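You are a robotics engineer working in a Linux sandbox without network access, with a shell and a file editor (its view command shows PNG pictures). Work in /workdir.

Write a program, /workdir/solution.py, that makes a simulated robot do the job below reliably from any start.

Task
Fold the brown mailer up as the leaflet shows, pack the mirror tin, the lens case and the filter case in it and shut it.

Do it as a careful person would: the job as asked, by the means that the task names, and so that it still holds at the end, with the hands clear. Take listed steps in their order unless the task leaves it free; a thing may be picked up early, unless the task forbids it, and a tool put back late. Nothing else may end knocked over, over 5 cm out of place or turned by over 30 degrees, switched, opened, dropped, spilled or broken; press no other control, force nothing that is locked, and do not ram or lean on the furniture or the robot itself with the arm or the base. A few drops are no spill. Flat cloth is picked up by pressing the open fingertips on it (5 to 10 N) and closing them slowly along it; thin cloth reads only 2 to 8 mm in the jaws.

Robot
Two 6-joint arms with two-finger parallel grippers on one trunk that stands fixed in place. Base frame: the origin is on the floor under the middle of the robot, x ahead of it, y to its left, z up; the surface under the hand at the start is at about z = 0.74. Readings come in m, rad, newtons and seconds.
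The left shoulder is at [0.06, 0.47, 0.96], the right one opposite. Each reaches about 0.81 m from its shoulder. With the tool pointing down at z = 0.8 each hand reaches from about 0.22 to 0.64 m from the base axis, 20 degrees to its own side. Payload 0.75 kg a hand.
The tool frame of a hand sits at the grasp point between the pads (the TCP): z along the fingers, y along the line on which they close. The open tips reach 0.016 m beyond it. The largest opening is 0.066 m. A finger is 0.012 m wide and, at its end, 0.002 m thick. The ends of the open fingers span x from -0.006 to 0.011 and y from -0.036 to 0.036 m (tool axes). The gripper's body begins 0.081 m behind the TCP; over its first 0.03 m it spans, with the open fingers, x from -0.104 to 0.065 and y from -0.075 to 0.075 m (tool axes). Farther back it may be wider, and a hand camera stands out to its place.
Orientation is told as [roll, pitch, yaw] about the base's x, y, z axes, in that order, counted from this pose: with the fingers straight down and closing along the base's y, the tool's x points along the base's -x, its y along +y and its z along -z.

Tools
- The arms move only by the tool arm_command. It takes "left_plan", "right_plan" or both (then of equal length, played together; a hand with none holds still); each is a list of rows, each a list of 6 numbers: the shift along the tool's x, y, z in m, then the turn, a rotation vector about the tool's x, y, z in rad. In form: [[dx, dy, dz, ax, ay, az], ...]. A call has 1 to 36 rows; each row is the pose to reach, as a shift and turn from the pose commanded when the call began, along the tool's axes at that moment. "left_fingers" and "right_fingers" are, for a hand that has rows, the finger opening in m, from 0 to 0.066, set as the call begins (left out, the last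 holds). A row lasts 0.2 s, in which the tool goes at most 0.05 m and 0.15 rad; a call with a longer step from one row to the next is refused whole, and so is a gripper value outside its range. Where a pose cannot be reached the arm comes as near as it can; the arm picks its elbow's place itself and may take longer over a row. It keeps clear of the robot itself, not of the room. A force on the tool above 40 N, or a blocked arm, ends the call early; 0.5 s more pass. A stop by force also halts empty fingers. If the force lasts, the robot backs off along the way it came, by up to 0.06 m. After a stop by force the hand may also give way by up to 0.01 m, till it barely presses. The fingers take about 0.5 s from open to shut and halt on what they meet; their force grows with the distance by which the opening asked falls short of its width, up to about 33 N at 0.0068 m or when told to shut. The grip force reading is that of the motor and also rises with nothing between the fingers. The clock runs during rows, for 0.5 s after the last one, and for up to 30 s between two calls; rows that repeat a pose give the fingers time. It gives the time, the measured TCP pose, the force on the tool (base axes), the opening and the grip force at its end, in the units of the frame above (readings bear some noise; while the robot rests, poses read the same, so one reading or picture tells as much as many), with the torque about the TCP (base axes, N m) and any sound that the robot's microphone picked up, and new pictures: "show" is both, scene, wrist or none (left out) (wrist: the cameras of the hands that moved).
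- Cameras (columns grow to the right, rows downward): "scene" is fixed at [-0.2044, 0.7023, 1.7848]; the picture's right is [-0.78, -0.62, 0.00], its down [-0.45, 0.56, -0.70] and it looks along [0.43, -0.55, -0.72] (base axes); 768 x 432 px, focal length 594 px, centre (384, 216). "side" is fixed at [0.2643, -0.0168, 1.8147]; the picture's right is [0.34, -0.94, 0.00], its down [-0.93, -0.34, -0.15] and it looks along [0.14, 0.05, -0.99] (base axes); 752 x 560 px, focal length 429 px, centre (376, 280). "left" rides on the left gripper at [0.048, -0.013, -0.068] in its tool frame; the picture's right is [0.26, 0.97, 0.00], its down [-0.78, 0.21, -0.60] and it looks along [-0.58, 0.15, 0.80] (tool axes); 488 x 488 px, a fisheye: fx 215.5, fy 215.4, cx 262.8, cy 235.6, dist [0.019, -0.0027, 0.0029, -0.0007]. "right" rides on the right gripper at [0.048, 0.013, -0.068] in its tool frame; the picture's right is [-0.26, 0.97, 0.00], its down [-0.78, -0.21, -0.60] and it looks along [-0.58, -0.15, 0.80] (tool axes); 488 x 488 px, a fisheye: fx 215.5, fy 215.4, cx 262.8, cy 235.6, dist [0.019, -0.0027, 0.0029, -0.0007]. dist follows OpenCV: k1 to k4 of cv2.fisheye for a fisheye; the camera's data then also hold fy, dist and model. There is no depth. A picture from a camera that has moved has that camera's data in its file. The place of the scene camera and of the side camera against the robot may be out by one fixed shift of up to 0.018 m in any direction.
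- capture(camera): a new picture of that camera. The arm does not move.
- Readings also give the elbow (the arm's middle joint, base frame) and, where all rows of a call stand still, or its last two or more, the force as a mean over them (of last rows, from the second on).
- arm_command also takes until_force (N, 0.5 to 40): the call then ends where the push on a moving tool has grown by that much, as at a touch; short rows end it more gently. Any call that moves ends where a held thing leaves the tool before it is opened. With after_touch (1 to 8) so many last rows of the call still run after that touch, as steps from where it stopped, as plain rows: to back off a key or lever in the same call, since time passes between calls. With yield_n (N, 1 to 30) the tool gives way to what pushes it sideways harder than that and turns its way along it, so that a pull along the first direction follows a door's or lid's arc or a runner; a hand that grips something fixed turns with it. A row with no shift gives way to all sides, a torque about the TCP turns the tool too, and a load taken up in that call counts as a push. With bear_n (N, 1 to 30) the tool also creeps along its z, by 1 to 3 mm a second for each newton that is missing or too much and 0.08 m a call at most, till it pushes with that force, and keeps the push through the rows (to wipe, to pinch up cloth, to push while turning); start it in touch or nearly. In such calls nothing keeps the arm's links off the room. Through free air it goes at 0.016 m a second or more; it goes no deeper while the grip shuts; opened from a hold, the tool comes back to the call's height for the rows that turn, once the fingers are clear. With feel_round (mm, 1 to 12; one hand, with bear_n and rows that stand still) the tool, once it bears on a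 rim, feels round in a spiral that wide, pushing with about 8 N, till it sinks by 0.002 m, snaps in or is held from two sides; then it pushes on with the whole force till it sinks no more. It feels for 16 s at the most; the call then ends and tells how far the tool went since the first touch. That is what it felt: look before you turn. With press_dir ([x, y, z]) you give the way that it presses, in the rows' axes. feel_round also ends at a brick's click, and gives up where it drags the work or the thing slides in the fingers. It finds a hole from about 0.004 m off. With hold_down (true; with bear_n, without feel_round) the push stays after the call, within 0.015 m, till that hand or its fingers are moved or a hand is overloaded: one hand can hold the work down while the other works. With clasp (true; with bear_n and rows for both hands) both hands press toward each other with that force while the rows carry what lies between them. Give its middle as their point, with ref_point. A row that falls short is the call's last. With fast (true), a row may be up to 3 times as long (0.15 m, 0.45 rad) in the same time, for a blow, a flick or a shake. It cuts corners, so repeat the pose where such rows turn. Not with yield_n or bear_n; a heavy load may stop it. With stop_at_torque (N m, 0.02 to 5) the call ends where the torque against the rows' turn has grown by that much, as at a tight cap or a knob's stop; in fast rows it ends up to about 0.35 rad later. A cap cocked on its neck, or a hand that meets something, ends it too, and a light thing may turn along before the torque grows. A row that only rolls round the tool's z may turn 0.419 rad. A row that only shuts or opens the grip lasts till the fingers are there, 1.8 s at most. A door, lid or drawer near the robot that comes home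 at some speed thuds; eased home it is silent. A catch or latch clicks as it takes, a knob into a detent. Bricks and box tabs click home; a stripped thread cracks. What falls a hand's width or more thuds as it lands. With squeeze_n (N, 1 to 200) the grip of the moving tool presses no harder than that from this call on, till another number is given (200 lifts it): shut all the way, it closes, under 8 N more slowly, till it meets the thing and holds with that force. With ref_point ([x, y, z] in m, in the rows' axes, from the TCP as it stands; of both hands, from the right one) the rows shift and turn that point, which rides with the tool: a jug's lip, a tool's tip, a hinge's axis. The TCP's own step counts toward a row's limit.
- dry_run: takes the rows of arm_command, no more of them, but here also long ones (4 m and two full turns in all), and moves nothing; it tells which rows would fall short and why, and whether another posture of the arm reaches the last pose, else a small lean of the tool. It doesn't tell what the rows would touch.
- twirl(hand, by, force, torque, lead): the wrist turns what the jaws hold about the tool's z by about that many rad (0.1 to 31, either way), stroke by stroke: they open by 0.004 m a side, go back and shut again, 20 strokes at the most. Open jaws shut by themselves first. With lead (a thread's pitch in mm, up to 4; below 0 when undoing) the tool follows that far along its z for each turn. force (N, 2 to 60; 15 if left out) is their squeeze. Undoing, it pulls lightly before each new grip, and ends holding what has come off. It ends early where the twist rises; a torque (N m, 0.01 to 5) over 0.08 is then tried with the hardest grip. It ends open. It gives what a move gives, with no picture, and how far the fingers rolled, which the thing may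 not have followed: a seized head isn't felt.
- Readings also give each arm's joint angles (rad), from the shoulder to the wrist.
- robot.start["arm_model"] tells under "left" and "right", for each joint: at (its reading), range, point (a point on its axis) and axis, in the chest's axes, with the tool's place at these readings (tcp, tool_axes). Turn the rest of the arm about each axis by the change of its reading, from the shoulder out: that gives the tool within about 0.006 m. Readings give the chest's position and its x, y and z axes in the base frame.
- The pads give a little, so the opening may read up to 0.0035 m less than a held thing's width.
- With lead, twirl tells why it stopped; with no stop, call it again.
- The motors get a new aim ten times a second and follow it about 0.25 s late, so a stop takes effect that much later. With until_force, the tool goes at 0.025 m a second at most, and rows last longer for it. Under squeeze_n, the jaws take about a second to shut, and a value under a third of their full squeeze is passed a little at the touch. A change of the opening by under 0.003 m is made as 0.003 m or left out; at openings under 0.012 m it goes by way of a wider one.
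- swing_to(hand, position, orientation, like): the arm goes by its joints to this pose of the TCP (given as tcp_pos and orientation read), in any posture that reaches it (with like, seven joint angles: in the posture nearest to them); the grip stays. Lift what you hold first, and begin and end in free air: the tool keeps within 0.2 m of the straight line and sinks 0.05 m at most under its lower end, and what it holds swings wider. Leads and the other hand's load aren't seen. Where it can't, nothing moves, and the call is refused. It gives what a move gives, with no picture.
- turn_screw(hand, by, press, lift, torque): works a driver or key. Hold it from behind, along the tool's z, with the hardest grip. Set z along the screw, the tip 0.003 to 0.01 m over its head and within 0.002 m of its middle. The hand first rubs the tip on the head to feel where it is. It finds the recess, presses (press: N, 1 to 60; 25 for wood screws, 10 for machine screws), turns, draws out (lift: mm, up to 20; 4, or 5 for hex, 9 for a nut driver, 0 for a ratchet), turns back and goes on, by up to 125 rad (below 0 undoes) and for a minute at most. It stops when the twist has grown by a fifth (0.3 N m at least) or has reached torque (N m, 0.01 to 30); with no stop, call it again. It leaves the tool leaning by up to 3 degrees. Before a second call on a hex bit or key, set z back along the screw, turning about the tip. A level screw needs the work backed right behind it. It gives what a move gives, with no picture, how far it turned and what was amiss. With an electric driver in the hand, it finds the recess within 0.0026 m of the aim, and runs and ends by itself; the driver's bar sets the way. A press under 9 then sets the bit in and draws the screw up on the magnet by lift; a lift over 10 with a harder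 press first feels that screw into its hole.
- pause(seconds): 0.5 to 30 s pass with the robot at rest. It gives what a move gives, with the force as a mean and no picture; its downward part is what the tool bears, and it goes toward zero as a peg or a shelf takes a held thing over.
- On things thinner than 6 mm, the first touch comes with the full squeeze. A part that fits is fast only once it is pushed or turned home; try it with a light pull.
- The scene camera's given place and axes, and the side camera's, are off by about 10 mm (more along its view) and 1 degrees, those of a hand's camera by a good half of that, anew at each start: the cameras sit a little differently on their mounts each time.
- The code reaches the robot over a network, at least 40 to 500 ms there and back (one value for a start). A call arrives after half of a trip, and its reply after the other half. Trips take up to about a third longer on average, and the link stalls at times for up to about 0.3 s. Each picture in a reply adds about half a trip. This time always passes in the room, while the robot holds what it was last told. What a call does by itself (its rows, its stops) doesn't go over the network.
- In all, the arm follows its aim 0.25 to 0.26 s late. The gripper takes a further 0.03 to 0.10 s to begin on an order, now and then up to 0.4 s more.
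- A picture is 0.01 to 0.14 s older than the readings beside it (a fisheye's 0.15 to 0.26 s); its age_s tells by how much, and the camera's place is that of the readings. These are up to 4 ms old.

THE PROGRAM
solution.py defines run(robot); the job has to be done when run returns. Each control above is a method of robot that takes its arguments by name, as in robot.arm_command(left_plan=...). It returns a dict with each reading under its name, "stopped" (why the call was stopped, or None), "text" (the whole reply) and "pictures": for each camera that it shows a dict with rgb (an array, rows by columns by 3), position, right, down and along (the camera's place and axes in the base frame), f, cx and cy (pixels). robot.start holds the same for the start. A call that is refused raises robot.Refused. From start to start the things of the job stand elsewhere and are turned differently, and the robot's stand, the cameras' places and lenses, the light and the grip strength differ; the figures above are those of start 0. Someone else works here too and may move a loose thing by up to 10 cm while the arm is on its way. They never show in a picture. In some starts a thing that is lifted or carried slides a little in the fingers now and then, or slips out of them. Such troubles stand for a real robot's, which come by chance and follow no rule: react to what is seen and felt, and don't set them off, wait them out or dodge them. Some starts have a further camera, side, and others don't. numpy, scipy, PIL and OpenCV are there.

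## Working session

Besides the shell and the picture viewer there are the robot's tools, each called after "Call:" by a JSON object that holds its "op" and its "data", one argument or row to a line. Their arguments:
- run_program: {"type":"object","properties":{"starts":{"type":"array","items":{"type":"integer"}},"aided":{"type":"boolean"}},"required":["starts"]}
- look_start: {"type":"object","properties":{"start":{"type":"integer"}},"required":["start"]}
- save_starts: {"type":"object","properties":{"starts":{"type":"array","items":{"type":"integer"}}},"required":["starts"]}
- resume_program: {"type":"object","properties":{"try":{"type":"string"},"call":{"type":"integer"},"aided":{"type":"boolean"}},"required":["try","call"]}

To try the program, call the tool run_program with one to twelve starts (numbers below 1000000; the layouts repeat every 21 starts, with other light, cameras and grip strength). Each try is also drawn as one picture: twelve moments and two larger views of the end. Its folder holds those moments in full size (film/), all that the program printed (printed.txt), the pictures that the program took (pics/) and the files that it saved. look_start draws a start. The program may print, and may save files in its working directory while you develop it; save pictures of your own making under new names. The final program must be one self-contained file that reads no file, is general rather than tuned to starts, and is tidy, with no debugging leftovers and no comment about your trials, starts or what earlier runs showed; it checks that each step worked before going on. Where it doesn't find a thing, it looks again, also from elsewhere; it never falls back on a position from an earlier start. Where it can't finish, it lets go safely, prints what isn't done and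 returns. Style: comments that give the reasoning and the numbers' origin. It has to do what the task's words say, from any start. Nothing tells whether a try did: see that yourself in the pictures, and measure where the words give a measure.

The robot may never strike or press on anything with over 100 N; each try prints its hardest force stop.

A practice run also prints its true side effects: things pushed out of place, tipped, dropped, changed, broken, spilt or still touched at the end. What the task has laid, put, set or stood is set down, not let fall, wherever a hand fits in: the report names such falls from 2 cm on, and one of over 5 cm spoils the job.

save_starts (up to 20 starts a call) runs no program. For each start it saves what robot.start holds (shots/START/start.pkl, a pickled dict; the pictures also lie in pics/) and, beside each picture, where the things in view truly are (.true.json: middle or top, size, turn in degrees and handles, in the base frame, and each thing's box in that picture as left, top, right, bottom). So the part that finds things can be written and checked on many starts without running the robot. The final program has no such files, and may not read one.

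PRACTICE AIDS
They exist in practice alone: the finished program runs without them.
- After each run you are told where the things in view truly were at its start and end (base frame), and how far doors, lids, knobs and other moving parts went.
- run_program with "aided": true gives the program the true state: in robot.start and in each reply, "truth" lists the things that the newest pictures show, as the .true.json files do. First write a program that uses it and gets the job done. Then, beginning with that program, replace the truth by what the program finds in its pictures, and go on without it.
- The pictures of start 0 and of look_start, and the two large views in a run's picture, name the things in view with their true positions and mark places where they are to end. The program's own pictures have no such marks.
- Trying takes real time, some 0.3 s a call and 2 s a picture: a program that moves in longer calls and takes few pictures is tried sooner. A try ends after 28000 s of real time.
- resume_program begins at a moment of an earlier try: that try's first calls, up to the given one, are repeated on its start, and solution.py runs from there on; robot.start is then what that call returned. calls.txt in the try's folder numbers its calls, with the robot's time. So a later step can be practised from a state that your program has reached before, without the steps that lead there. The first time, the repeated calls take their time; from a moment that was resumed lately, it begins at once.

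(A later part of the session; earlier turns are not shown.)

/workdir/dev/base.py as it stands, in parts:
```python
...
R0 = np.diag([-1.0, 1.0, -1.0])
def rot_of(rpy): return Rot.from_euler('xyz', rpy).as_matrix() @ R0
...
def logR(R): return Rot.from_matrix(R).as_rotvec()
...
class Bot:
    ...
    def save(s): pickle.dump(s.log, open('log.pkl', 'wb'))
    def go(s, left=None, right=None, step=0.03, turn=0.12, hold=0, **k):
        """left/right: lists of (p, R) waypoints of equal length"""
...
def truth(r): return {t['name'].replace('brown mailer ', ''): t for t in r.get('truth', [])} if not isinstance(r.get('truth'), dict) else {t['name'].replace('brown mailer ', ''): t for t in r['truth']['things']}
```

```bash
cd /workdir; ls -R runs/002_start0 | head -50; cut -c1-700 runs/002_start0/printed.txt | grep -v "joint angles\|^chest\|^left_"; cat runs/002_start0/calls.txt | cut -c1-200
```

```text
runs/002_start0:
calls.txt
film
film.png
log.pkl
pics
printed.txt
solution.py

runs/002_start0/film:
00_0s.png
01_0s.png
02_3s.png
03_3s.png
04_3s.png
05_9s.png
06_9s.png
07_16s.png
08_16s.png
09_16s.png
10_19s.png
11_19s.png

runs/002_start0/pics:
000_left.json
000_left.png
000_right.json
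000_right.png
000_scene.json
000_scene.png
000_side.json
000_side.png
001_left.json
001_left.png
001_right.json
001_right.png
001_scene.json
001_scene.png
002_right.json
002_right.png
003_right.json
003_right.png
005_right.json
005_right.png
006_right.json
006_right.png
012_side.json
012_side.png
time_s: 2.7
right_tcp_pos: [0.3504, -0.3484, 0.997]
right_orientation: [0.003, 0.019, -0.002]
right_wrist_force: [4.5, 1.9, 1.1]
right_torque: [-0.05, 0.08, -0.02]
right_grip_width: 0.066
right_finger_force: 0.1
right_elbow: [0.084, -0.46, 1.265]
left joints allow a turn about the tool's z of: [3.316, -2.618]
right joints allow a turn about the tool's z of: [2.618, -3.316]
 left t=2.7 p [351.8 347.2 995.8] err [ 1.8 -2.8 -4.2] [ 0.2  0.8 -0. ] F [3.7, -2.0, 0.9] w 0.066
 right t=2.7 p [ 350.4 -348.4  997. ] err [ 0.4  1.6 -3. ] [ 0.2  1.1 -0.1] F [4.5, 1.9, 1.1] w 0.066
['brown mailer', 'mirror tin', 'inside', 'lens case', 'filter case', 'left lid wing', 'left back ear', 'right inner wall', 'acetone dropper', 'tuck flap', 'lens tissue pack', 'right wall top', 'left inner wall', 'lid', 'left wall top', 'left outer wall']
 right t=6.2 p [ 418.9 -102.4  923.1] err [-1.1 -2.4  3.1] [ 0.   0.7 -0.2] F [-1.9, -3.2, 1.1] w 0.066
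['brown mailer', 'mirror tin', 'inside', 'lens case', 'filter case', 'back wall', 'lid', 'left back ear', 'right back ear', 'left lid wing', 'right lid wing', 'left outer wall', 'right outer wall', 'tuck flap', 'front wall', 'left wall top']
 right t=9.0 p [397.7 -81.7 885. ] err [-2.3 -1.7  5. ] [-0.  -0.5  0.1] F [-4.4, -3.7, 0.3] w 0.066
 right t=10.5 p [401.5 -77.1 810.8] err [ 1.5  2.9 10.8] [ 0.7 -0.5  0.2] F [1.3, 0.4, 1.8] w 0.0
STOPPED stopped in row 11 (right hand): the force on the tool changed by as much as was asked; the commanded pose now lies on the row's line, as far along as the tool got
 right t=13.6 p [402.1 -76.5 765.8] err [ 2.1  3.5 45.8] [ 0.9 -0.6  0.2] F [0.0, 0.6, 3.4] w 0.0
time_s: 13.6
right_tcp_pos: [0.4021, -0.0765, 0.7658]
right_orientation: [0.297, -0.302, -0.002]
right_wrist_force: [0.0, 0.6, 3.4]
right_torque: [0.09, -0.1, 0.02]
right_grip_width: 0.0
right_finger_force: 23.4
right_elbow: [0.2089, -0.2949, 1.162]
right joints allow a turn about the tool's z of: [2.094, -3.84]
stopped in row 11 (right hand): the force on the tool changed by as much as was asked; the commanded pose now lies on the row's line, as far along as the tool got
 right t=15.5 p [401.8 -76.8 765.9] err [ 1.8  3.2 45.9] [ 0.7 -0.6  0.2] F [0.0, -1.1, 1.9] w 0.0
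time_s: 15.5
right_tcp_pos: [0.4018, -0.0768, 0.7659]
right_orientation: [0.292, -0.302, 0.0]
right_wrist_force: [0.0, -1.1, 1.9]
right_mean force: [-0.47, -0.24, 1.54]
right_torque: [0.07, -0.05, -0.01]
right_grip_width: 0.0
right_finger_force: 22.9
right_elbow: [0.2089, -0.2949, 1.162]
 right t=16.9 p [401.8 -76.8 765.9] err [ 1.8  3.2 45.9] [ 0.7 -0.6  0.2] F [-0.5, -1.7, 0.0] w 0.0
 right t=18.3 p [392.1 -88.6 782.2] err [-7.9 -8.6 62.2] [-0.2  0.1  0.2] F [3.1, 3.9, -3.0] w 0.0
{'stopped': None, 'text': 'right hand would fall short: row 1 (row 1: joint 2 at its end (1 is at the shoulder); short by 0.173 m and 0.0 rad; no clear posture reaches the last pose from here)', 'right hand would fall short': 'row 1 (row 1: joint 2 at its end (1 is at the shoulder); short by 0.173 m and 0.0 rad; no clear posture reaches the last pose from here)', 'truth': [{'name': 'brown mailer', 'centre': [0.479, -0.033, 0.742], 'size': [0.186, 0.103, 0.003], 'yaw': 115.0, 'tilt': 0, 'foot_top_z': [0.74, 0.743]}, {'name': 'mirror tin', 'centre': [0.416, 0.387, 0.748], 'size': [0.05, 0.05, 0.016], 'yaw': -90.0, 'tilt': 0, 'foot_top_z': [0.74, 0.756]}, {'name': 'brown mailer inside', 'top': 
taken ['stopped', 'text', 'taken', 'truth', 'pictures']
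[4.48, 5.09, 3.76, 2.37, 3.94, 3.35, 2.48, 1.73, 0.35, 1.29]
1 2.7 s arm_command
2 6.2 s arm_command
3 9.0 s arm_command
4 10.5 s arm_command
5 13.6 s arm_command
6 15.5 s pause
7 16.9 s arm_command
8 18.3 s arm_command
9 18.5 s dry_run
10 18.8 s capture
```

```bash
cd /workdir; cat > mont.py <<'E'
import sys,os
from PIL import Image, ImageDraw
# usage: mont.py out cols scale files...
out,cols,sc=sys.argv[1],int(sys.argv[2]),float(sys.argv[3]); fs=sys.argv[4:]
ims=[]
for f in fs:
    crop=None
    if '@' in f: f,c=f.split('@'); crop=tuple(map(int,c.split(',')))
    im=Image.open(f).convert('RGB')
    if crop: im=im.crop(crop)
    im=im.resize((int(im.width*sc),int(im.height*sc)),Image.LANCZOS)
    ImageDraw.Draw(im).text((4,4),os.path.basename(f)[:-4],fill='yellow'); ims.append(im)
w=max(i.width for i in ims);h=max(i.height for i in ims)
W=Image.new('RGB',(w*min(cols,len(ims)),h*((len(ims)+cols-1)//cols)))
for k,i in enumerate(ims): W.paste(i,((k%cols)*w,(k//cols)*h))
W.save('v/'+out+'.png')
E
P=runs/002_start0/pics; python3 mont.py a 2 1.4 $P/002_right.png $P/003_right.png $P/005_right.png $P/006_right.png
```

```text
(no output)
```

View /workdir/v/a.png

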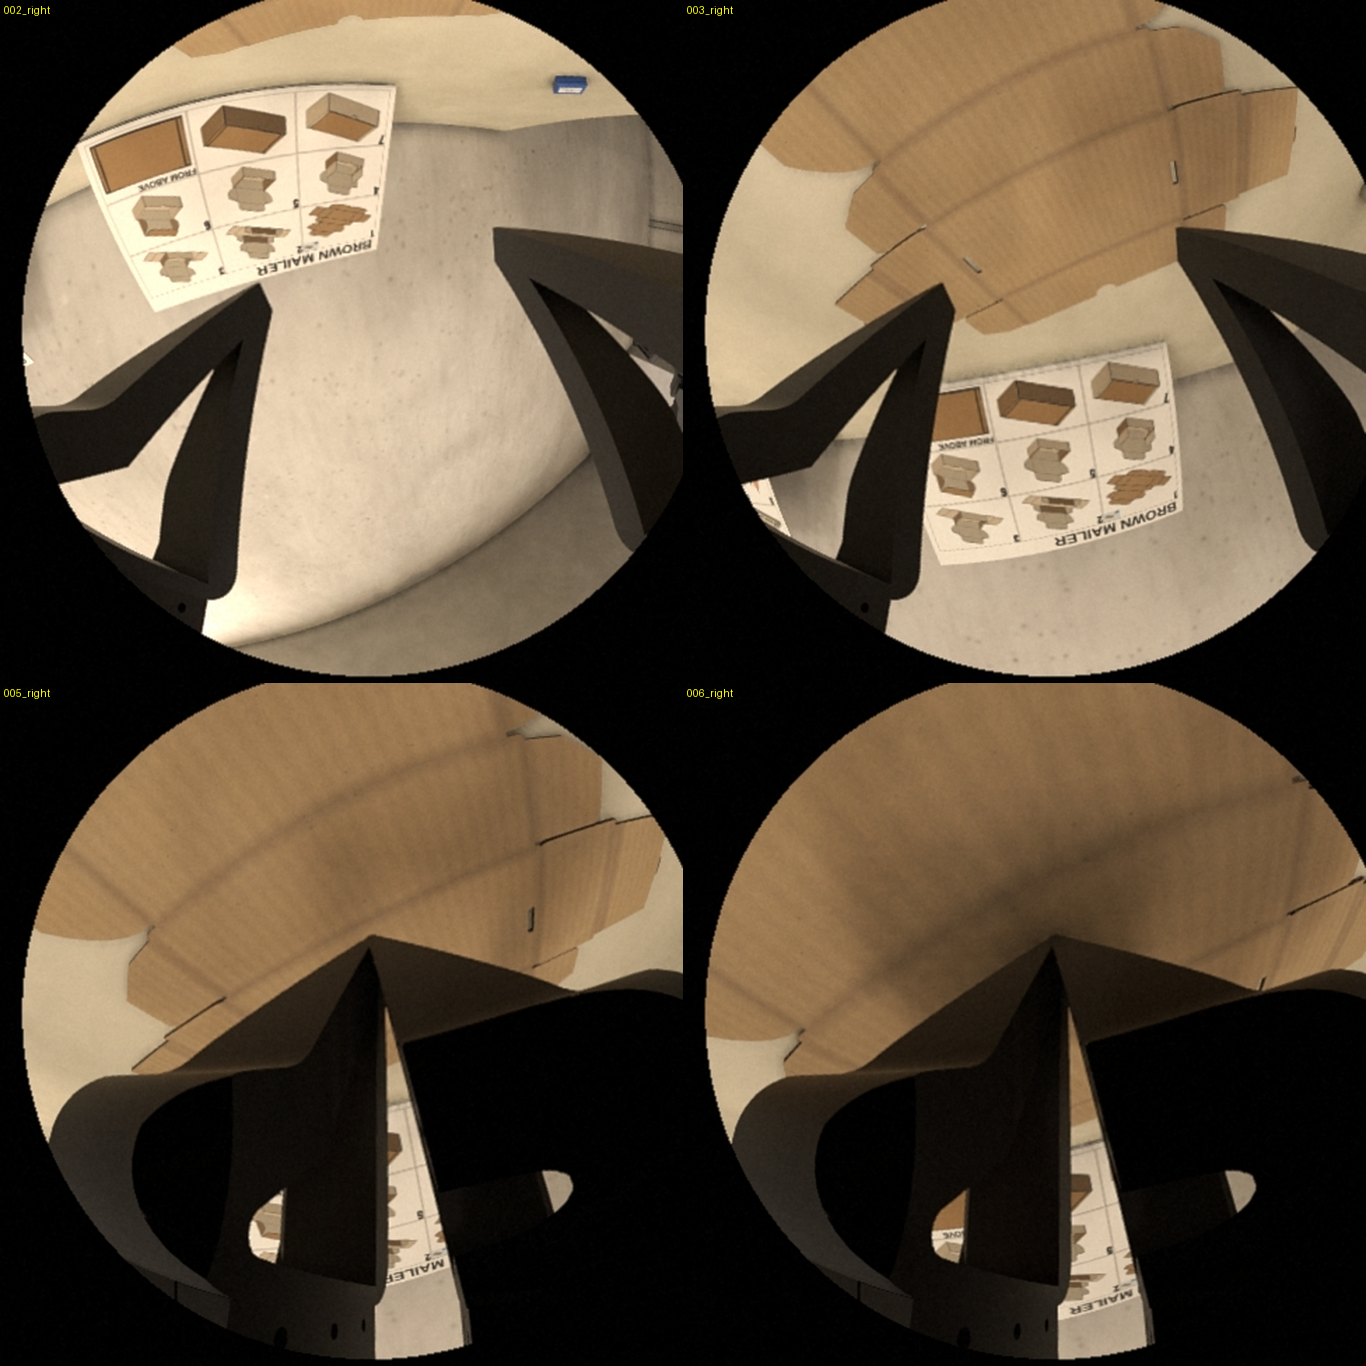

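```bash
cd /workdir; cat > dev/cam.py <<'E'
import json, numpy as np, cv2
from PIL import Image
def load(png):
    c = json.load(open(png[:-4] + '.json')); c['rgb'] = np.array(Image.open(png).convert('RGB'))
    for k in ('position', 'right', 'down', 'along'): c[k] = np.array(c[k], float)
    return c
def campose(c):
    R = np.column_stack([c['right'], c['down'], c['along']]); u, _, v = np.linalg.svd(R)
    return np.array(c['position'], float), u @ v
def proj_c(c, Q):
    if 'dist' in c:
        r = np.hypot(Q[..., 0], Q[..., 1]) + 1e-12; t = np.arctan2(r, Q[..., 2]); k = c['dist']; t2 = t * t
        d = t * (1 + t2 * (k[0] + t2 * (k[1] + t2 * (k[2] + t2 * k[3])))) / r
        return np.stack([c['f'] * d * Q[..., 0] + c['cx'], c['fy'] * d * Q[..., 1] + c['cy']], -1)
    return np.stack([c['f'] * Q[..., 0] / Q[..., 2] + c['cx'], c['f'] * Q[..., 1] / Q[..., 2] + c['cy']], -1)
def proj(c, P, pose=None):
    p, R = pose or campose(c)
    return proj_c(c, (np.asarray(P) - p) @ R)
def rectify(c, centre, yaw, pose=None, res=0.0005, box=(-.24, .24, -.13, .28), z=.743):
    xs = np.arange(box[0], box[1], res); ys = np.arange(box[3], box[2], -res)
    X, Y = np.meshgrid(xs, ys); co, si = np.cos(yaw), np.sin(yaw)
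    P = np.stack([centre[0] + co * X - si * Y, centre[1] + si * X + co * Y, np.full_like(X, z)], -1)
    uv = proj(c, P, pose).astype(np.float32)
    return cv2.remap(c['rgb'], uv[..., 0], uv[..., 1], cv2.INTER_CUBIC)
E
cat > t1.py <<'E'
import sys; sys.path.insert(0,'dev')
from cam import *
from scipy.optimize import least_squares
from scipy.spatial.transform import Rotation as Rot
c=load('shots/14/pics/000_side.png')
im=rectify(c,[0.399,0.007],np.radians(146),res=0.0004)
Image.fromarray(im).save('v/a.png')
E
python3 t1.py
```

```text
(no output)
```

View /workdir/v/a.png

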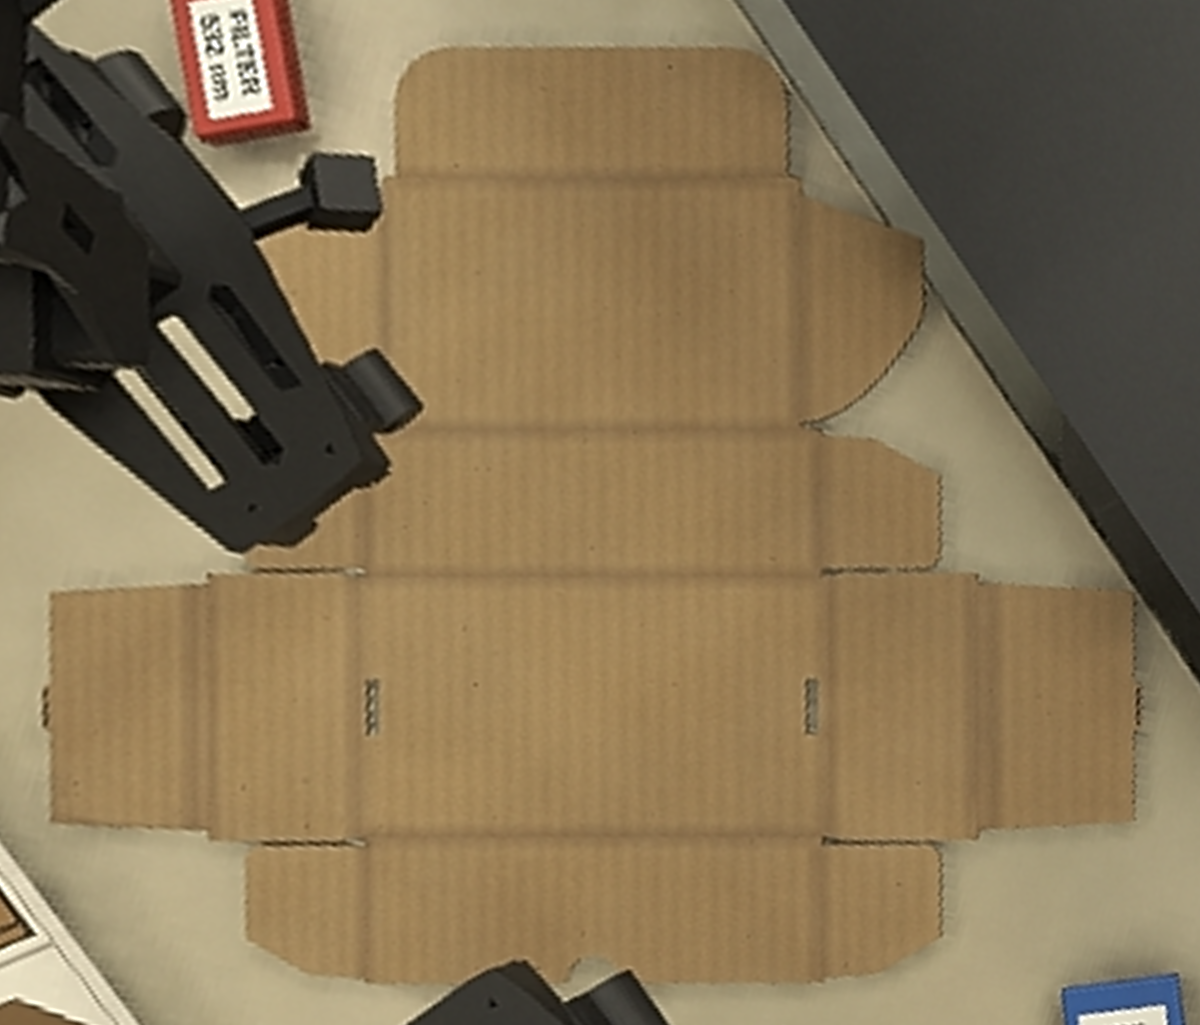

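```bash
cd /workdir; cat >> dev/base.py <<'E'
# ---- kinematics
SH = {'left': np.array([.06, .47, .96]), 'right': np.array([.06, -.47, .96])}
SG = {'left': -1.0, 'right': 1.0}
L1, A1, L2, L3 = 0.30585, 0.1958, 0.3, 0.2
def Rx(a): c, s = np.cos(a), np.sin(a); return np.array([[1, 0, 0], [0, c, -s], [0, s, c]])
def Ry(a): c, s = np.cos(a), np.sin(a); return np.array([[c, 0, s], [0, 1, 0], [-s, 0, c]])
def Rz(a): c, s = np.cos(a), np.sin(a); return np.array([[c, -s, 0], [s, c, 0], [0, 0, 1]])
RT = np.array([[0, 0, 1.], [0, 1, 0], [-1, 0, 0]])
def fk(h, q):
    """q: six angles"""
    g = SG[h]; R = Rz(g * q[0]); e = SH[h] + R @ Ry(q[1] + A1) @ [0, 0, L1]
    R = R @ Ry(q[1] + q[2] - np.pi / 2); w = e + R[:, 0] * L2
    R = R @ Rx(g * q[3]) @ Ry(q[4]) @ Rx(g * q[5])
    return w + R[:, 0] * L3, R @ RT
def ik(h, p, R, flip=False):
    g = SG[h]; d = p - R[:, 2] * L3 - SH[h]; r = np.hypot(d[0], d[1]); D = np.linalg.norm(d)
    if D > L1 + L2: return None
    az = np.arctan2(d[1], d[0]); a = np.arccos((L1**2 + D * D - L2**2) / (2 * L1 * D)); b = np.arccos((L2**2 + D * D - L1**2) / (2 * L2 * D))
    el = np.arctan2(d[2], r); q1 = np.pi / 2 - el - a - A1; fp = b - el
    M = (Rz(az) @ Ry(fp)).T @ R @ RT.T
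    q4 = np.arccos(np.clip(M[0, 0], -1, 1)); q3 = np.arctan2(M[1, 0], -M[2, 0]); q5 = np.arctan2(M[0, 1], M[0, 2])
    if flip: q4 = -q4; q3 -= np.pi * np.sign(q3); q5 -= np.pi * np.sign(q5)
    return np.array([g * az, q1, fp - q1 + np.pi / 2, g * q3, q4, g * q5])
QLO = np.array([-3.054, -1.815, .035, -3.054, -1.83, -3.054]); QHI = np.array([3.054, 1.2217, 3.1067, 3.054, 2.199, 3.054])
def ok(h, p, R, m=0.05):
    q = ik(h, p, R); return q is not None and np.all(q > QLO + m) and np.all(q < QHI - m)
def joints(r, h): return np.delete(np.array(r[h + '_joint angles']), 2)
E
cat > t2.py <<'E'
exec(open('dev/base.py').read())
L=pickle.load(open('runs/002_start0/log.pkl','rb'))
for n,k,r,c,t in L[:5]:
    for h in ('left','right'):
        q=joints(r,h); p,R=fk(h,q); print(h,(p-r[h+'_tcp_pos'])*1000,np.degrees(logR(R@rot_of(r[h+'_orientation']).T)),ik(h,p,R)-q, 'qerr',np.degrees(q-ik(h,*c[h])))
E
python3 t2.py
cat > dev/e2.py <<'E'
def run(robot):
    b = Bot(robot); A = np.array; T = truth(robot.start)
    m = T['brown mailer']; yaw = np.radians(m['yaw']); c = A(m['centre']) + Rz(yaw) @ [0, .05, 0]
    park = {'left': (A([.3, .38, 1.0]), R0), 'right': (A([.3, -.38, 1.0]), R0)}
    b.go(**park)
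    rng = np.random.default_rng(0)
    for h in ('right', 'left'):
        n = 0
        while n < 12:
            az = SG[h] * rng.uniform(.5, 2.0); tilt = rng.uniform(0, .9)
            z = A([np.sin(tilt) * np.cos(az), np.sin(tilt) * np.sin(az), -np.cos(tilt)])
            R = Rz(az) @ Ry(-tilt) @ Rz(rng.uniform(-1.6, 1.6)) @ R0
            p = c + A([rng.uniform(-.08, .03), rng.uniform(-.05, .05), 0]) - R[:, 2] * rng.uniform(.1, .2) + R[:, 0] * .04
            if not ok(h, p, R, .15) or p[0] > .46 or p[2] < .83 or (p - .15 * R[:, 2])[0] < .24: continue
            n += 1
            b.go(**{h: (p, R)}, hold=2, step=.045, turn=.14, show='wrist')
        b.go(**{h: park[h]}, step=.045, turn=.14)
    b.save()
    print(sum(l[-1] for l in b.log), b.last['time_s'])
E
cat dev/base.py dev/e2.py > solution.py
```

```text
left [-0.1937 -0.226  -0.198 ] [-0.0136  0.0025 -0.0873] [ 0.  0.  0. -0. -0. -0.] qerr [ 0.3243  1.2077 -0.4418  0.1146  0.0596  0.2097]
right [-0.1558  0.1602 -0.0585] [ 0.0116 -0.0599  0.2199] [ 0. -0.  0. -0. -0.  0.] qerr [-0.0768  0.8639 -0.3272  0.573   0.3461 -0.306 ]
left [-0.0598  0.1559 -0.2961] [ 0.0547  0.0119 -0.0312] [ 0. -0. -0.  0.  0.  0.] qerr [ 0.0951  0.9785 -0.2126  0.1146 -0.055   0.0378]
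right [ 0.2181  0.0051 -0.5336] [-0.1316  0.0112  0.0369] [0. 0. 0. 0. 0. 0.] qerr [-0.0852 -1.0278  0.3845  0.9076 -1.0331 -0.771 ]
left [-0.4226  0.1899 -0.3443] [ 0.0547  0.0692 -0.0312] [-0. -0. -0.  0.  0.  0.] qerr [ 0.0951  0.8639 -0.098   0.1146 -0.055   0.0378]
right [ 0.3911 -0.4303 -0.6482] [-0.0892  0.03   -0.0022] [-0.  0. -0.  0.  0.  0.] qerr [ 0.1759 -0.9439  0.6934 -0.6939  0.0706  0.4434]
left [-0.4226  0.0899 -0.3443] [ 0.0547  0.0692 -0.0312] [-0. -0. -0.  0.  0.  0.] qerr [ 0.0951  0.8639 -0.098   0.1146 -0.055   0.0378]
right [-0.2688 -0.1866 -0.5469] [-0.0262  0.0572  0.0666] [ 0.  0.  0. -0. -0.  0.] qerr [ 0.004  -1.0722 -0.2294  0.565   0.4702 -0.7305]
left [-0.3093  0.0141 -0.2288] [-0.0189  0.0376 -0.0754] [ 0. -0.  0. -0. -0.  0.] qerr [ 0.0378  0.8067 -0.098   0.1719 -0.055   0.0378]
right [0.0084 0.1292 0.1018] [-0.0787 -0.0101  0.1292] [ 0.  0. -0. -0.  0.  0.] qerr [ 0.004  -6.1202  0.7376  1.8624  4.2828 -2.1331]
```

Call:
{"op": "run_program", "data": {
  "starts": [2,5,19],
  "aided": true
}}

```text
start 2: the program ran to its end; ended at 85 s after 27 calls; force stops 0; side effects: none; picture: runs/003_start2/film.png
truly, at the start (base frame, m): brown mailer middle [0.407, 0.029, 0.741], turned -135.0 degrees; mirror tin middle [0.465, 0.251, 0.748], turned -93.0 degrees; brown mailer inside top [0.409, 0.026, 0.743], turned -135.0 degrees; lens case middle [0.392, 0.385, 0.748], turned -44.0 degrees; filter case middle [0.41, -0.237, 0.748], turned 112.0 degrees; brown mailer right outer wall middle [0.32, -0.058, 0.741], turned to -0.0 degrees (shut 90.0, open 0.0); brown mailer right wall top middle [0.297, -0.081, 0.741], turned to -0.0 degrees (shut 90.0, open 0.0); brown mailer right back ear middle [0.383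, -0.106, 0.741], turned to 0.0 degrees (shut 90.0, open 0.0); brown mailer right inner wall middle [0.275, -0.103, 0.741], turned to 0.0 degrees (shut 90.0, open 0.0); brown mailer right front ear middle [0.271, 0.005, 0.741], turned to -0.0 degrees (shut 90.0, open 0.0); brown mailer back wall middle [0.464, -0.028, 0.741], turned to -0.0 degrees (shut 90.0, open 0.0); brown mailer front wall middle [0.35, 0.086, 0.741], turned to 0.0 degrees (shut 90.0, open 0.0); brown mailer right lid wing middle [0.447, -0.157, 0.741], turned to 0.0 degrees (shut 90.0, open 0.0); brown mailer lid middle [0.52, -0.083, 0.741], turned to -0.0 degrees (shut 90.0, open 0.0); brown mailer left back ear middle [0.542, 0.053, 0.741], turned to 0.0 degrees (shut 90.0, open 0.0); brown mailer left outer wall middle [0.493, 0.116, 0.741], turned to -0.0 degrees (shut 90.0, open 0.0)
truly, at the end (base frame, m): brown mailer middle [0.407, 0.029, 0.741], turned -135.0 degrees; mirror tin middle [0.465, 0.251, 0.748], turned -93.0 degrees; brown mailer inside top [0.409, 0.026, 0.743], turned -135.0 degrees; lens case middle [0.392, 0.385, 0.748], turned -44.0 degrees; filter case middle [0.41, -0.237, 0.748], turned 112.0 degrees; brown mailer left front ear middle [0.43, 0.165, 0.741], turned to -0.0 degrees (shut 90.0, open 0.0); brown mailer right inner wall middle [0.275, -0.103, 0.741], turned to 0.0 degrees (shut 90.0, open 0.0); brown mailer right lid wing middle [0.447, -0.157, 0.741], turned to 0.0 degrees (shut 90.0, open 0.0); brown mailer right back ear middle [0.383, -0.106, 0.741], turned to 0.0 degrees (shut 90.0, open 0.0); brown mailer right wall top middle [0.297, -0.081, 0.741], turned to -0.0 degrees (shut 90.0, open 0.0); brown mailer front wall middle [0.35, 0.086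, 0.741], turned to 0.0 degrees (shut 90.0, open 0.0); acetone dropper middle [0.315, -0.602, 0.785], turned -90.0 degrees; brown mailer right outer wall middle [0.32, -0.058, 0.741], turned to -0.0 degrees (shut 90.0, open 0.0); brown mailer left inner wall middle [0.538, 0.161, 0.741], turned to -0.0 degrees (shut 90.0, open 0.0); brown mailer left wall top middle [0.516, 0.139, 0.741], turned to -0.0 degrees (shut 90.0, open 0.0); brown mailer left outer wall middle [0.493, 0.116, 0.741], turned to -0.0 degrees (shut 90.0, open 0.0)
truly, parts that move: brown mailer right outer wall turns from 90 (shut) to 0 (open) degrees: -0 at the start, -0 to -0 on the way, -0 at the end; brown mailer right wall top turns from 90 (shut) to 0 (open) degrees: -0 at the start, -0 to -0 on the way, -0 at the end; brown mailer right back ear turns from 90 (shut) to 0 (open) degrees: 0 at the start, 0 to 0 on the way, 0 at the end; brown mailer right inner wall turns from 90 (shut) to 0 (open) degrees: 0 at the start, 0 to 0 on the way, 0 at the end; brown mailer right front ear turns from 90 (shut) to 0 (open) degrees: -0 at the start, -0 to -0 on the way, -0 at the end; brown mailer back wall turns from 90 (shut) to 0 (open) degrees: -0 at the start, -0 to -0 on the way, -0 at the end; brown mailer front wall turns from 90 (shut) to 0 (open) degrees: 0 at the start, 0 to 0 on the way, 0 at the end; brown mailer right lid wing turns from 90 (shut) to 0 (open) degrees: 0 at the start, 0 to 0 on the way, 0 at the end
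106.17181158065796 84.6

start 5: the program ran to its end; ended at 82 s after 27 calls; force stops 0; side effects: none; picture: runs/003_start5/film.png
truly, at the start (base frame, m): brown mailer middle [0.396, 0.126, 0.741], turned -126.0 degrees; mirror tin middle [0.315, 0.36, 0.748], turned -167.0 degrees; brown mailer inside top [0.399, 0.124, 0.743], turned -126.0 degrees; lens case middle [0.395, 0.385, 0.748], turned 46.0 degrees; filter case middle [0.401, -0.162, 0.748], turned 40.0 degrees; brown mailer right back ear middle [0.394, -0.011, 0.741], turned to 0.0 degrees (shut 90.0, open 0.0); brown mailer right outer wall middle [0.324, 0.027, 0.741], turned to -0.0 degrees (shut 90.0, open 0.0); brown mailer right wall top middle [0.305, 0.001, 0.741], turned to -0.0 degrees (shut 90.0, open 0.0); brown mailer right inner wall middle [0.286, -0.024, 0.741], turned to 0.0 degrees (shut 90.0, open 0.0); brown mailer right lid wing middle [0.464, -0.051, 0.741], turned to 0.0 degrees (shut 90.0, open 0.0); brown mailer right front ear middle [0.266, 0.082, 0.741], turned to -0.0 degrees (shut 90.0, open 0.0); brown mailer back wall middle [0.461, 0.079, 0.741], turned to -0.0 degrees (shut 90.0, open 0.0); brown mailer lid middle [0.525, 0.033, 0.741], turned to -0.0 degrees (shut 90.0, open 0.0); brown mailer front wall middle [0.331, 0.173, 0.741], turned to 0.0 degrees (shut 90.0, open 0.0); brown mailer left front ear middle [0.398, 0.264, 0.741], turned to -0.0 degrees (shut 90.0, open 0.0); brown mailer left inner wall middle [0.505, 0.277, 0.741], turned to -0.0 degrees (shut 90.0, open 0.0)
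truly, at the end (base frame, m): brown mailer middle [0.396, 0.126, 0.741], turned -126.0 degrees; mirror tin middle [0.315, 0.36, 0.748], turned -167.0 degrees; brown mailer inside top [0.399, 0.124, 0.743], turned -126.0 degrees; lens case middle [0.395, 0.385, 0.748], turned 46.0 degrees; filter case middle [0.401, -0.162, 0.748], turned 40.0 degrees; brown mailer left front ear middle [0.398, 0.264, 0.741], turned to -0.0 degrees (shut 90.0, open 0.0); lens tissue pack middle [0.405, -0.523, 0.771], turned -90.0 degrees; brown mailer front wall middle [0.331, 0.173, 0.741], turned to 0.0 degrees (shut 90.0, open 0.0); cleaning caddy middle [0.54, -0.61, 0.754], turned -90.0 degrees; brown mailer left outer wall middle [0.468, 0.225, 0.741], turned to -0.0 degrees (shut 90.0, open 0.0); brown mailer left wall top middle [0.487, 0.252, 0.741], turned to -0.0 degrees (shut 90.0, open 0.0); brown mailer left inner wall middle [0.505, 0.277, 0.741], turned to -0.0 degrees (shut 90.0, open 0.0); acetone dropper middle [0.315, -0.502, 0.785], turned -90.0 degrees; brown mailer right front ear middle [0.266, 0.082, 0.741], turned to -0.0 degrees (shut 90.0, open 0.0); brown mailer left back ear middle [0.526, 0.171, 0.741], turned to 0.0 degrees (shut 90.0, open 0.0); lens brush middle [0.315, -0.564, 0.786], turned -90.0 degrees
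truly, parts that move: brown mailer right back ear turns from 90 (shut) to 0 (open) degrees: 0 at the start, 0 to 0 on the way, 0 at the end; brown mailer right outer wall turns from 90 (shut) to 0 (open) degrees: -0 at the start, -0 to -0 on the way, -0 at the end; brown mailer right wall top turns from 90 (shut) to 0 (open) degrees: -0 at the start, -0 to -0 on the way, -0 at the end; brown mailer right inner wall turns from 90 (shut) to 0 (open) degrees: 0 at the start, 0 to 0 on the way, 0 at the end; brown mailer right lid wing turns from 90 (shut) to 0 (open) degrees: 0 at the start, 0 to 0 on the way, 0 at the end; brown mailer right front ear turns from 90 (shut) to 0 (open) degrees: -0 at the start, -0 to -0 on the way, -0 at the end; brown mailer back wall turns from 90 (shut) to 0 (open) degrees: -0 at the start, -0 to -0 on the way, -0 at the end; brown mailer lid turns from 90 (shut) to 0 (open) degrees: -0 at the start, -0 to -0 on the way, -0 at the end
99.06556415557861 82.1

start 19: the program ran to its end; ended at 65 s after 27 calls; force stops 0; side effects: none; picture: runs/003_start19/film.png
truly, at the start (base frame, m): brown mailer middle [0.462, 0.005, 0.741], turned 107.0 degrees; mirror tin middle [0.295, 0.203, 0.748], turned 44.0 degrees; brown mailer inside top [0.459, 0.004, 0.743], turned 107.0 degrees; lens case middle [0.244, 0.32, 0.748], turned 148.0 degrees; filter case middle [0.329, -0.279, 0.748], turned 117.0 degrees; brown mailer left back ear middle [0.42, -0.126, 0.741], turned to 0.0 degrees (shut 90.0, open 0.0); brown mailer left lid wing middle [0.34, -0.14, 0.741], turned to 0.0 degrees (shut 90.0, open 0.0); brown mailer right inner wall middle [0.408, 0.183, 0.741], turned to -0.0 degrees (shut 90.0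, open 0.0); brown mailer right wall top middle [0.417, 0.153, 0.741], turned to -0.0 degrees (shut 90.0, open 0.0); brown mailer left outer wall middle [0.498, -0.112, 0.741], turned to -0.0 degrees (shut 90.0, open 0.0); brown mailer left wall top middle [0.508, -0.143, 0.741], turned to -0.0 degrees (shut 90.0, open 0.0); brown mailer right outer wall middle [0.426, 0.122, 0.741], turned to -0.0 degrees (shut 90.0, open 0.0); brown mailer back wall middle [0.385, -0.019, 0.741], turned to -0.0 degrees (shut 90.0, open 0.0); brown mailer left inner wall middle [0.517, -0.173, 0.741], turned to -0.0 degrees (shut 90.0, open 0.0); brown mailer lid middle [0.31, -0.042, 0.741], turned to -0.0 degrees (shut 90.0, open 0.0); brown mailer right front ear middle [0.505, 0.136, 0.741], turned to -0.0 degrees (shut 90.0, open 0.0)
truly, at the end (base frame, m): brown mailer middle [0.462, 0.005, 0.741], turned 107.0 degrees; mirror tin middle [0.295, 0.203, 0.748], turned 44.0 degrees; brown mailer inside top [0.459, 0.004, 0.743], turned 107.0 degrees; lens case middle [0.244, 0.32, 0.748], turned 148.0 degrees; filter case middle [0.329, -0.279, 0.748], turned 117.0 degrees; brown mailer right inner wall middle [0.408, 0.183, 0.741], turned to -0.0 degrees (shut 90.0, open 0.0); brown mailer right wall top middle [0.417, 0.153, 0.741], turned to -0.0 degrees (shut 90.0, open 0.0); brown mailer right back ear middle [0.354, 0.089, 0.741], turned to 0.0 degrees (shut 90.0, open 0.0); brown mailer right outer wall middle [0.426, 0.122, 0.741], turned to -0.0 degrees (shut 90.0, open 0.0); brown mailer right lid wing middle [0.279, 0.057, 0.741], turned to 0.0 degrees (shut 90.0, open 0.0); brown mailer right front ear middle [0.505, 0.136, 0.741], turned to -0.0 degrees (shut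 90.0, open 0.0); brown mailer back wall middle [0.385, -0.019, 0.741], turned to -0.0 degrees (shut 90.0, open 0.0); brown mailer lid middle [0.31, -0.042, 0.741], turned to -0.0 degrees (shut 90.0, open 0.0); brown mailer tuck flap middle [0.238, -0.064, 0.741], turned to -0.0 degrees (shut 90.0, open 0.0); brown mailer front wall middle [0.539, 0.029, 0.741], turned to 0.0 degrees (shut 90.0, open 0.0); acetone dropper middle [0.265, -0.552, 0.785], turned -90.0 degrees
truly, parts that move: brown mailer left back ear turns from 90 (shut) to 0 (open) degrees: 0 at the start, 0 to 0 on the way, 0 at the end; brown mailer left lid wing turns from 90 (shut) to 0 (open) degrees: 0 at the start, 0 to 0 on the way, 0 at the end; brown mailer right inner wall turns from 90 (shut) to 0 (open) degrees: -0 at the start, -0 to -0 on the way, -0 at the end; brown mailer right wall top turns from 90 (shut) to 0 (open) degrees: -0 at the start, -0 to -0 on the way, -0 at the end; brown mailer left outer wall turns from 90 (shut) to 0 (open) degrees: -0 at the start, -0 to -0 on the way, -0 at the end; brown mailer left wall top turns from 90 (shut) to 0 (open) degrees: -0 at the start, -0 to -0 on the way, -0 at the end; brown mailer right outer wall turns from 90 (shut) to 0 (open) degrees: -0 at the start, -0 to -0 on the way, -0 at the end; brown mailer back wall turns from 90 (shut) to 0 (open) degrees: -0 at the start, -0 to -0 on the way, -0 at the end
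85.04768824577332 65.0
```

```bash
ls /workdir/runs
```

```text
002_start0
003_start19
003_start2
003_start5
```

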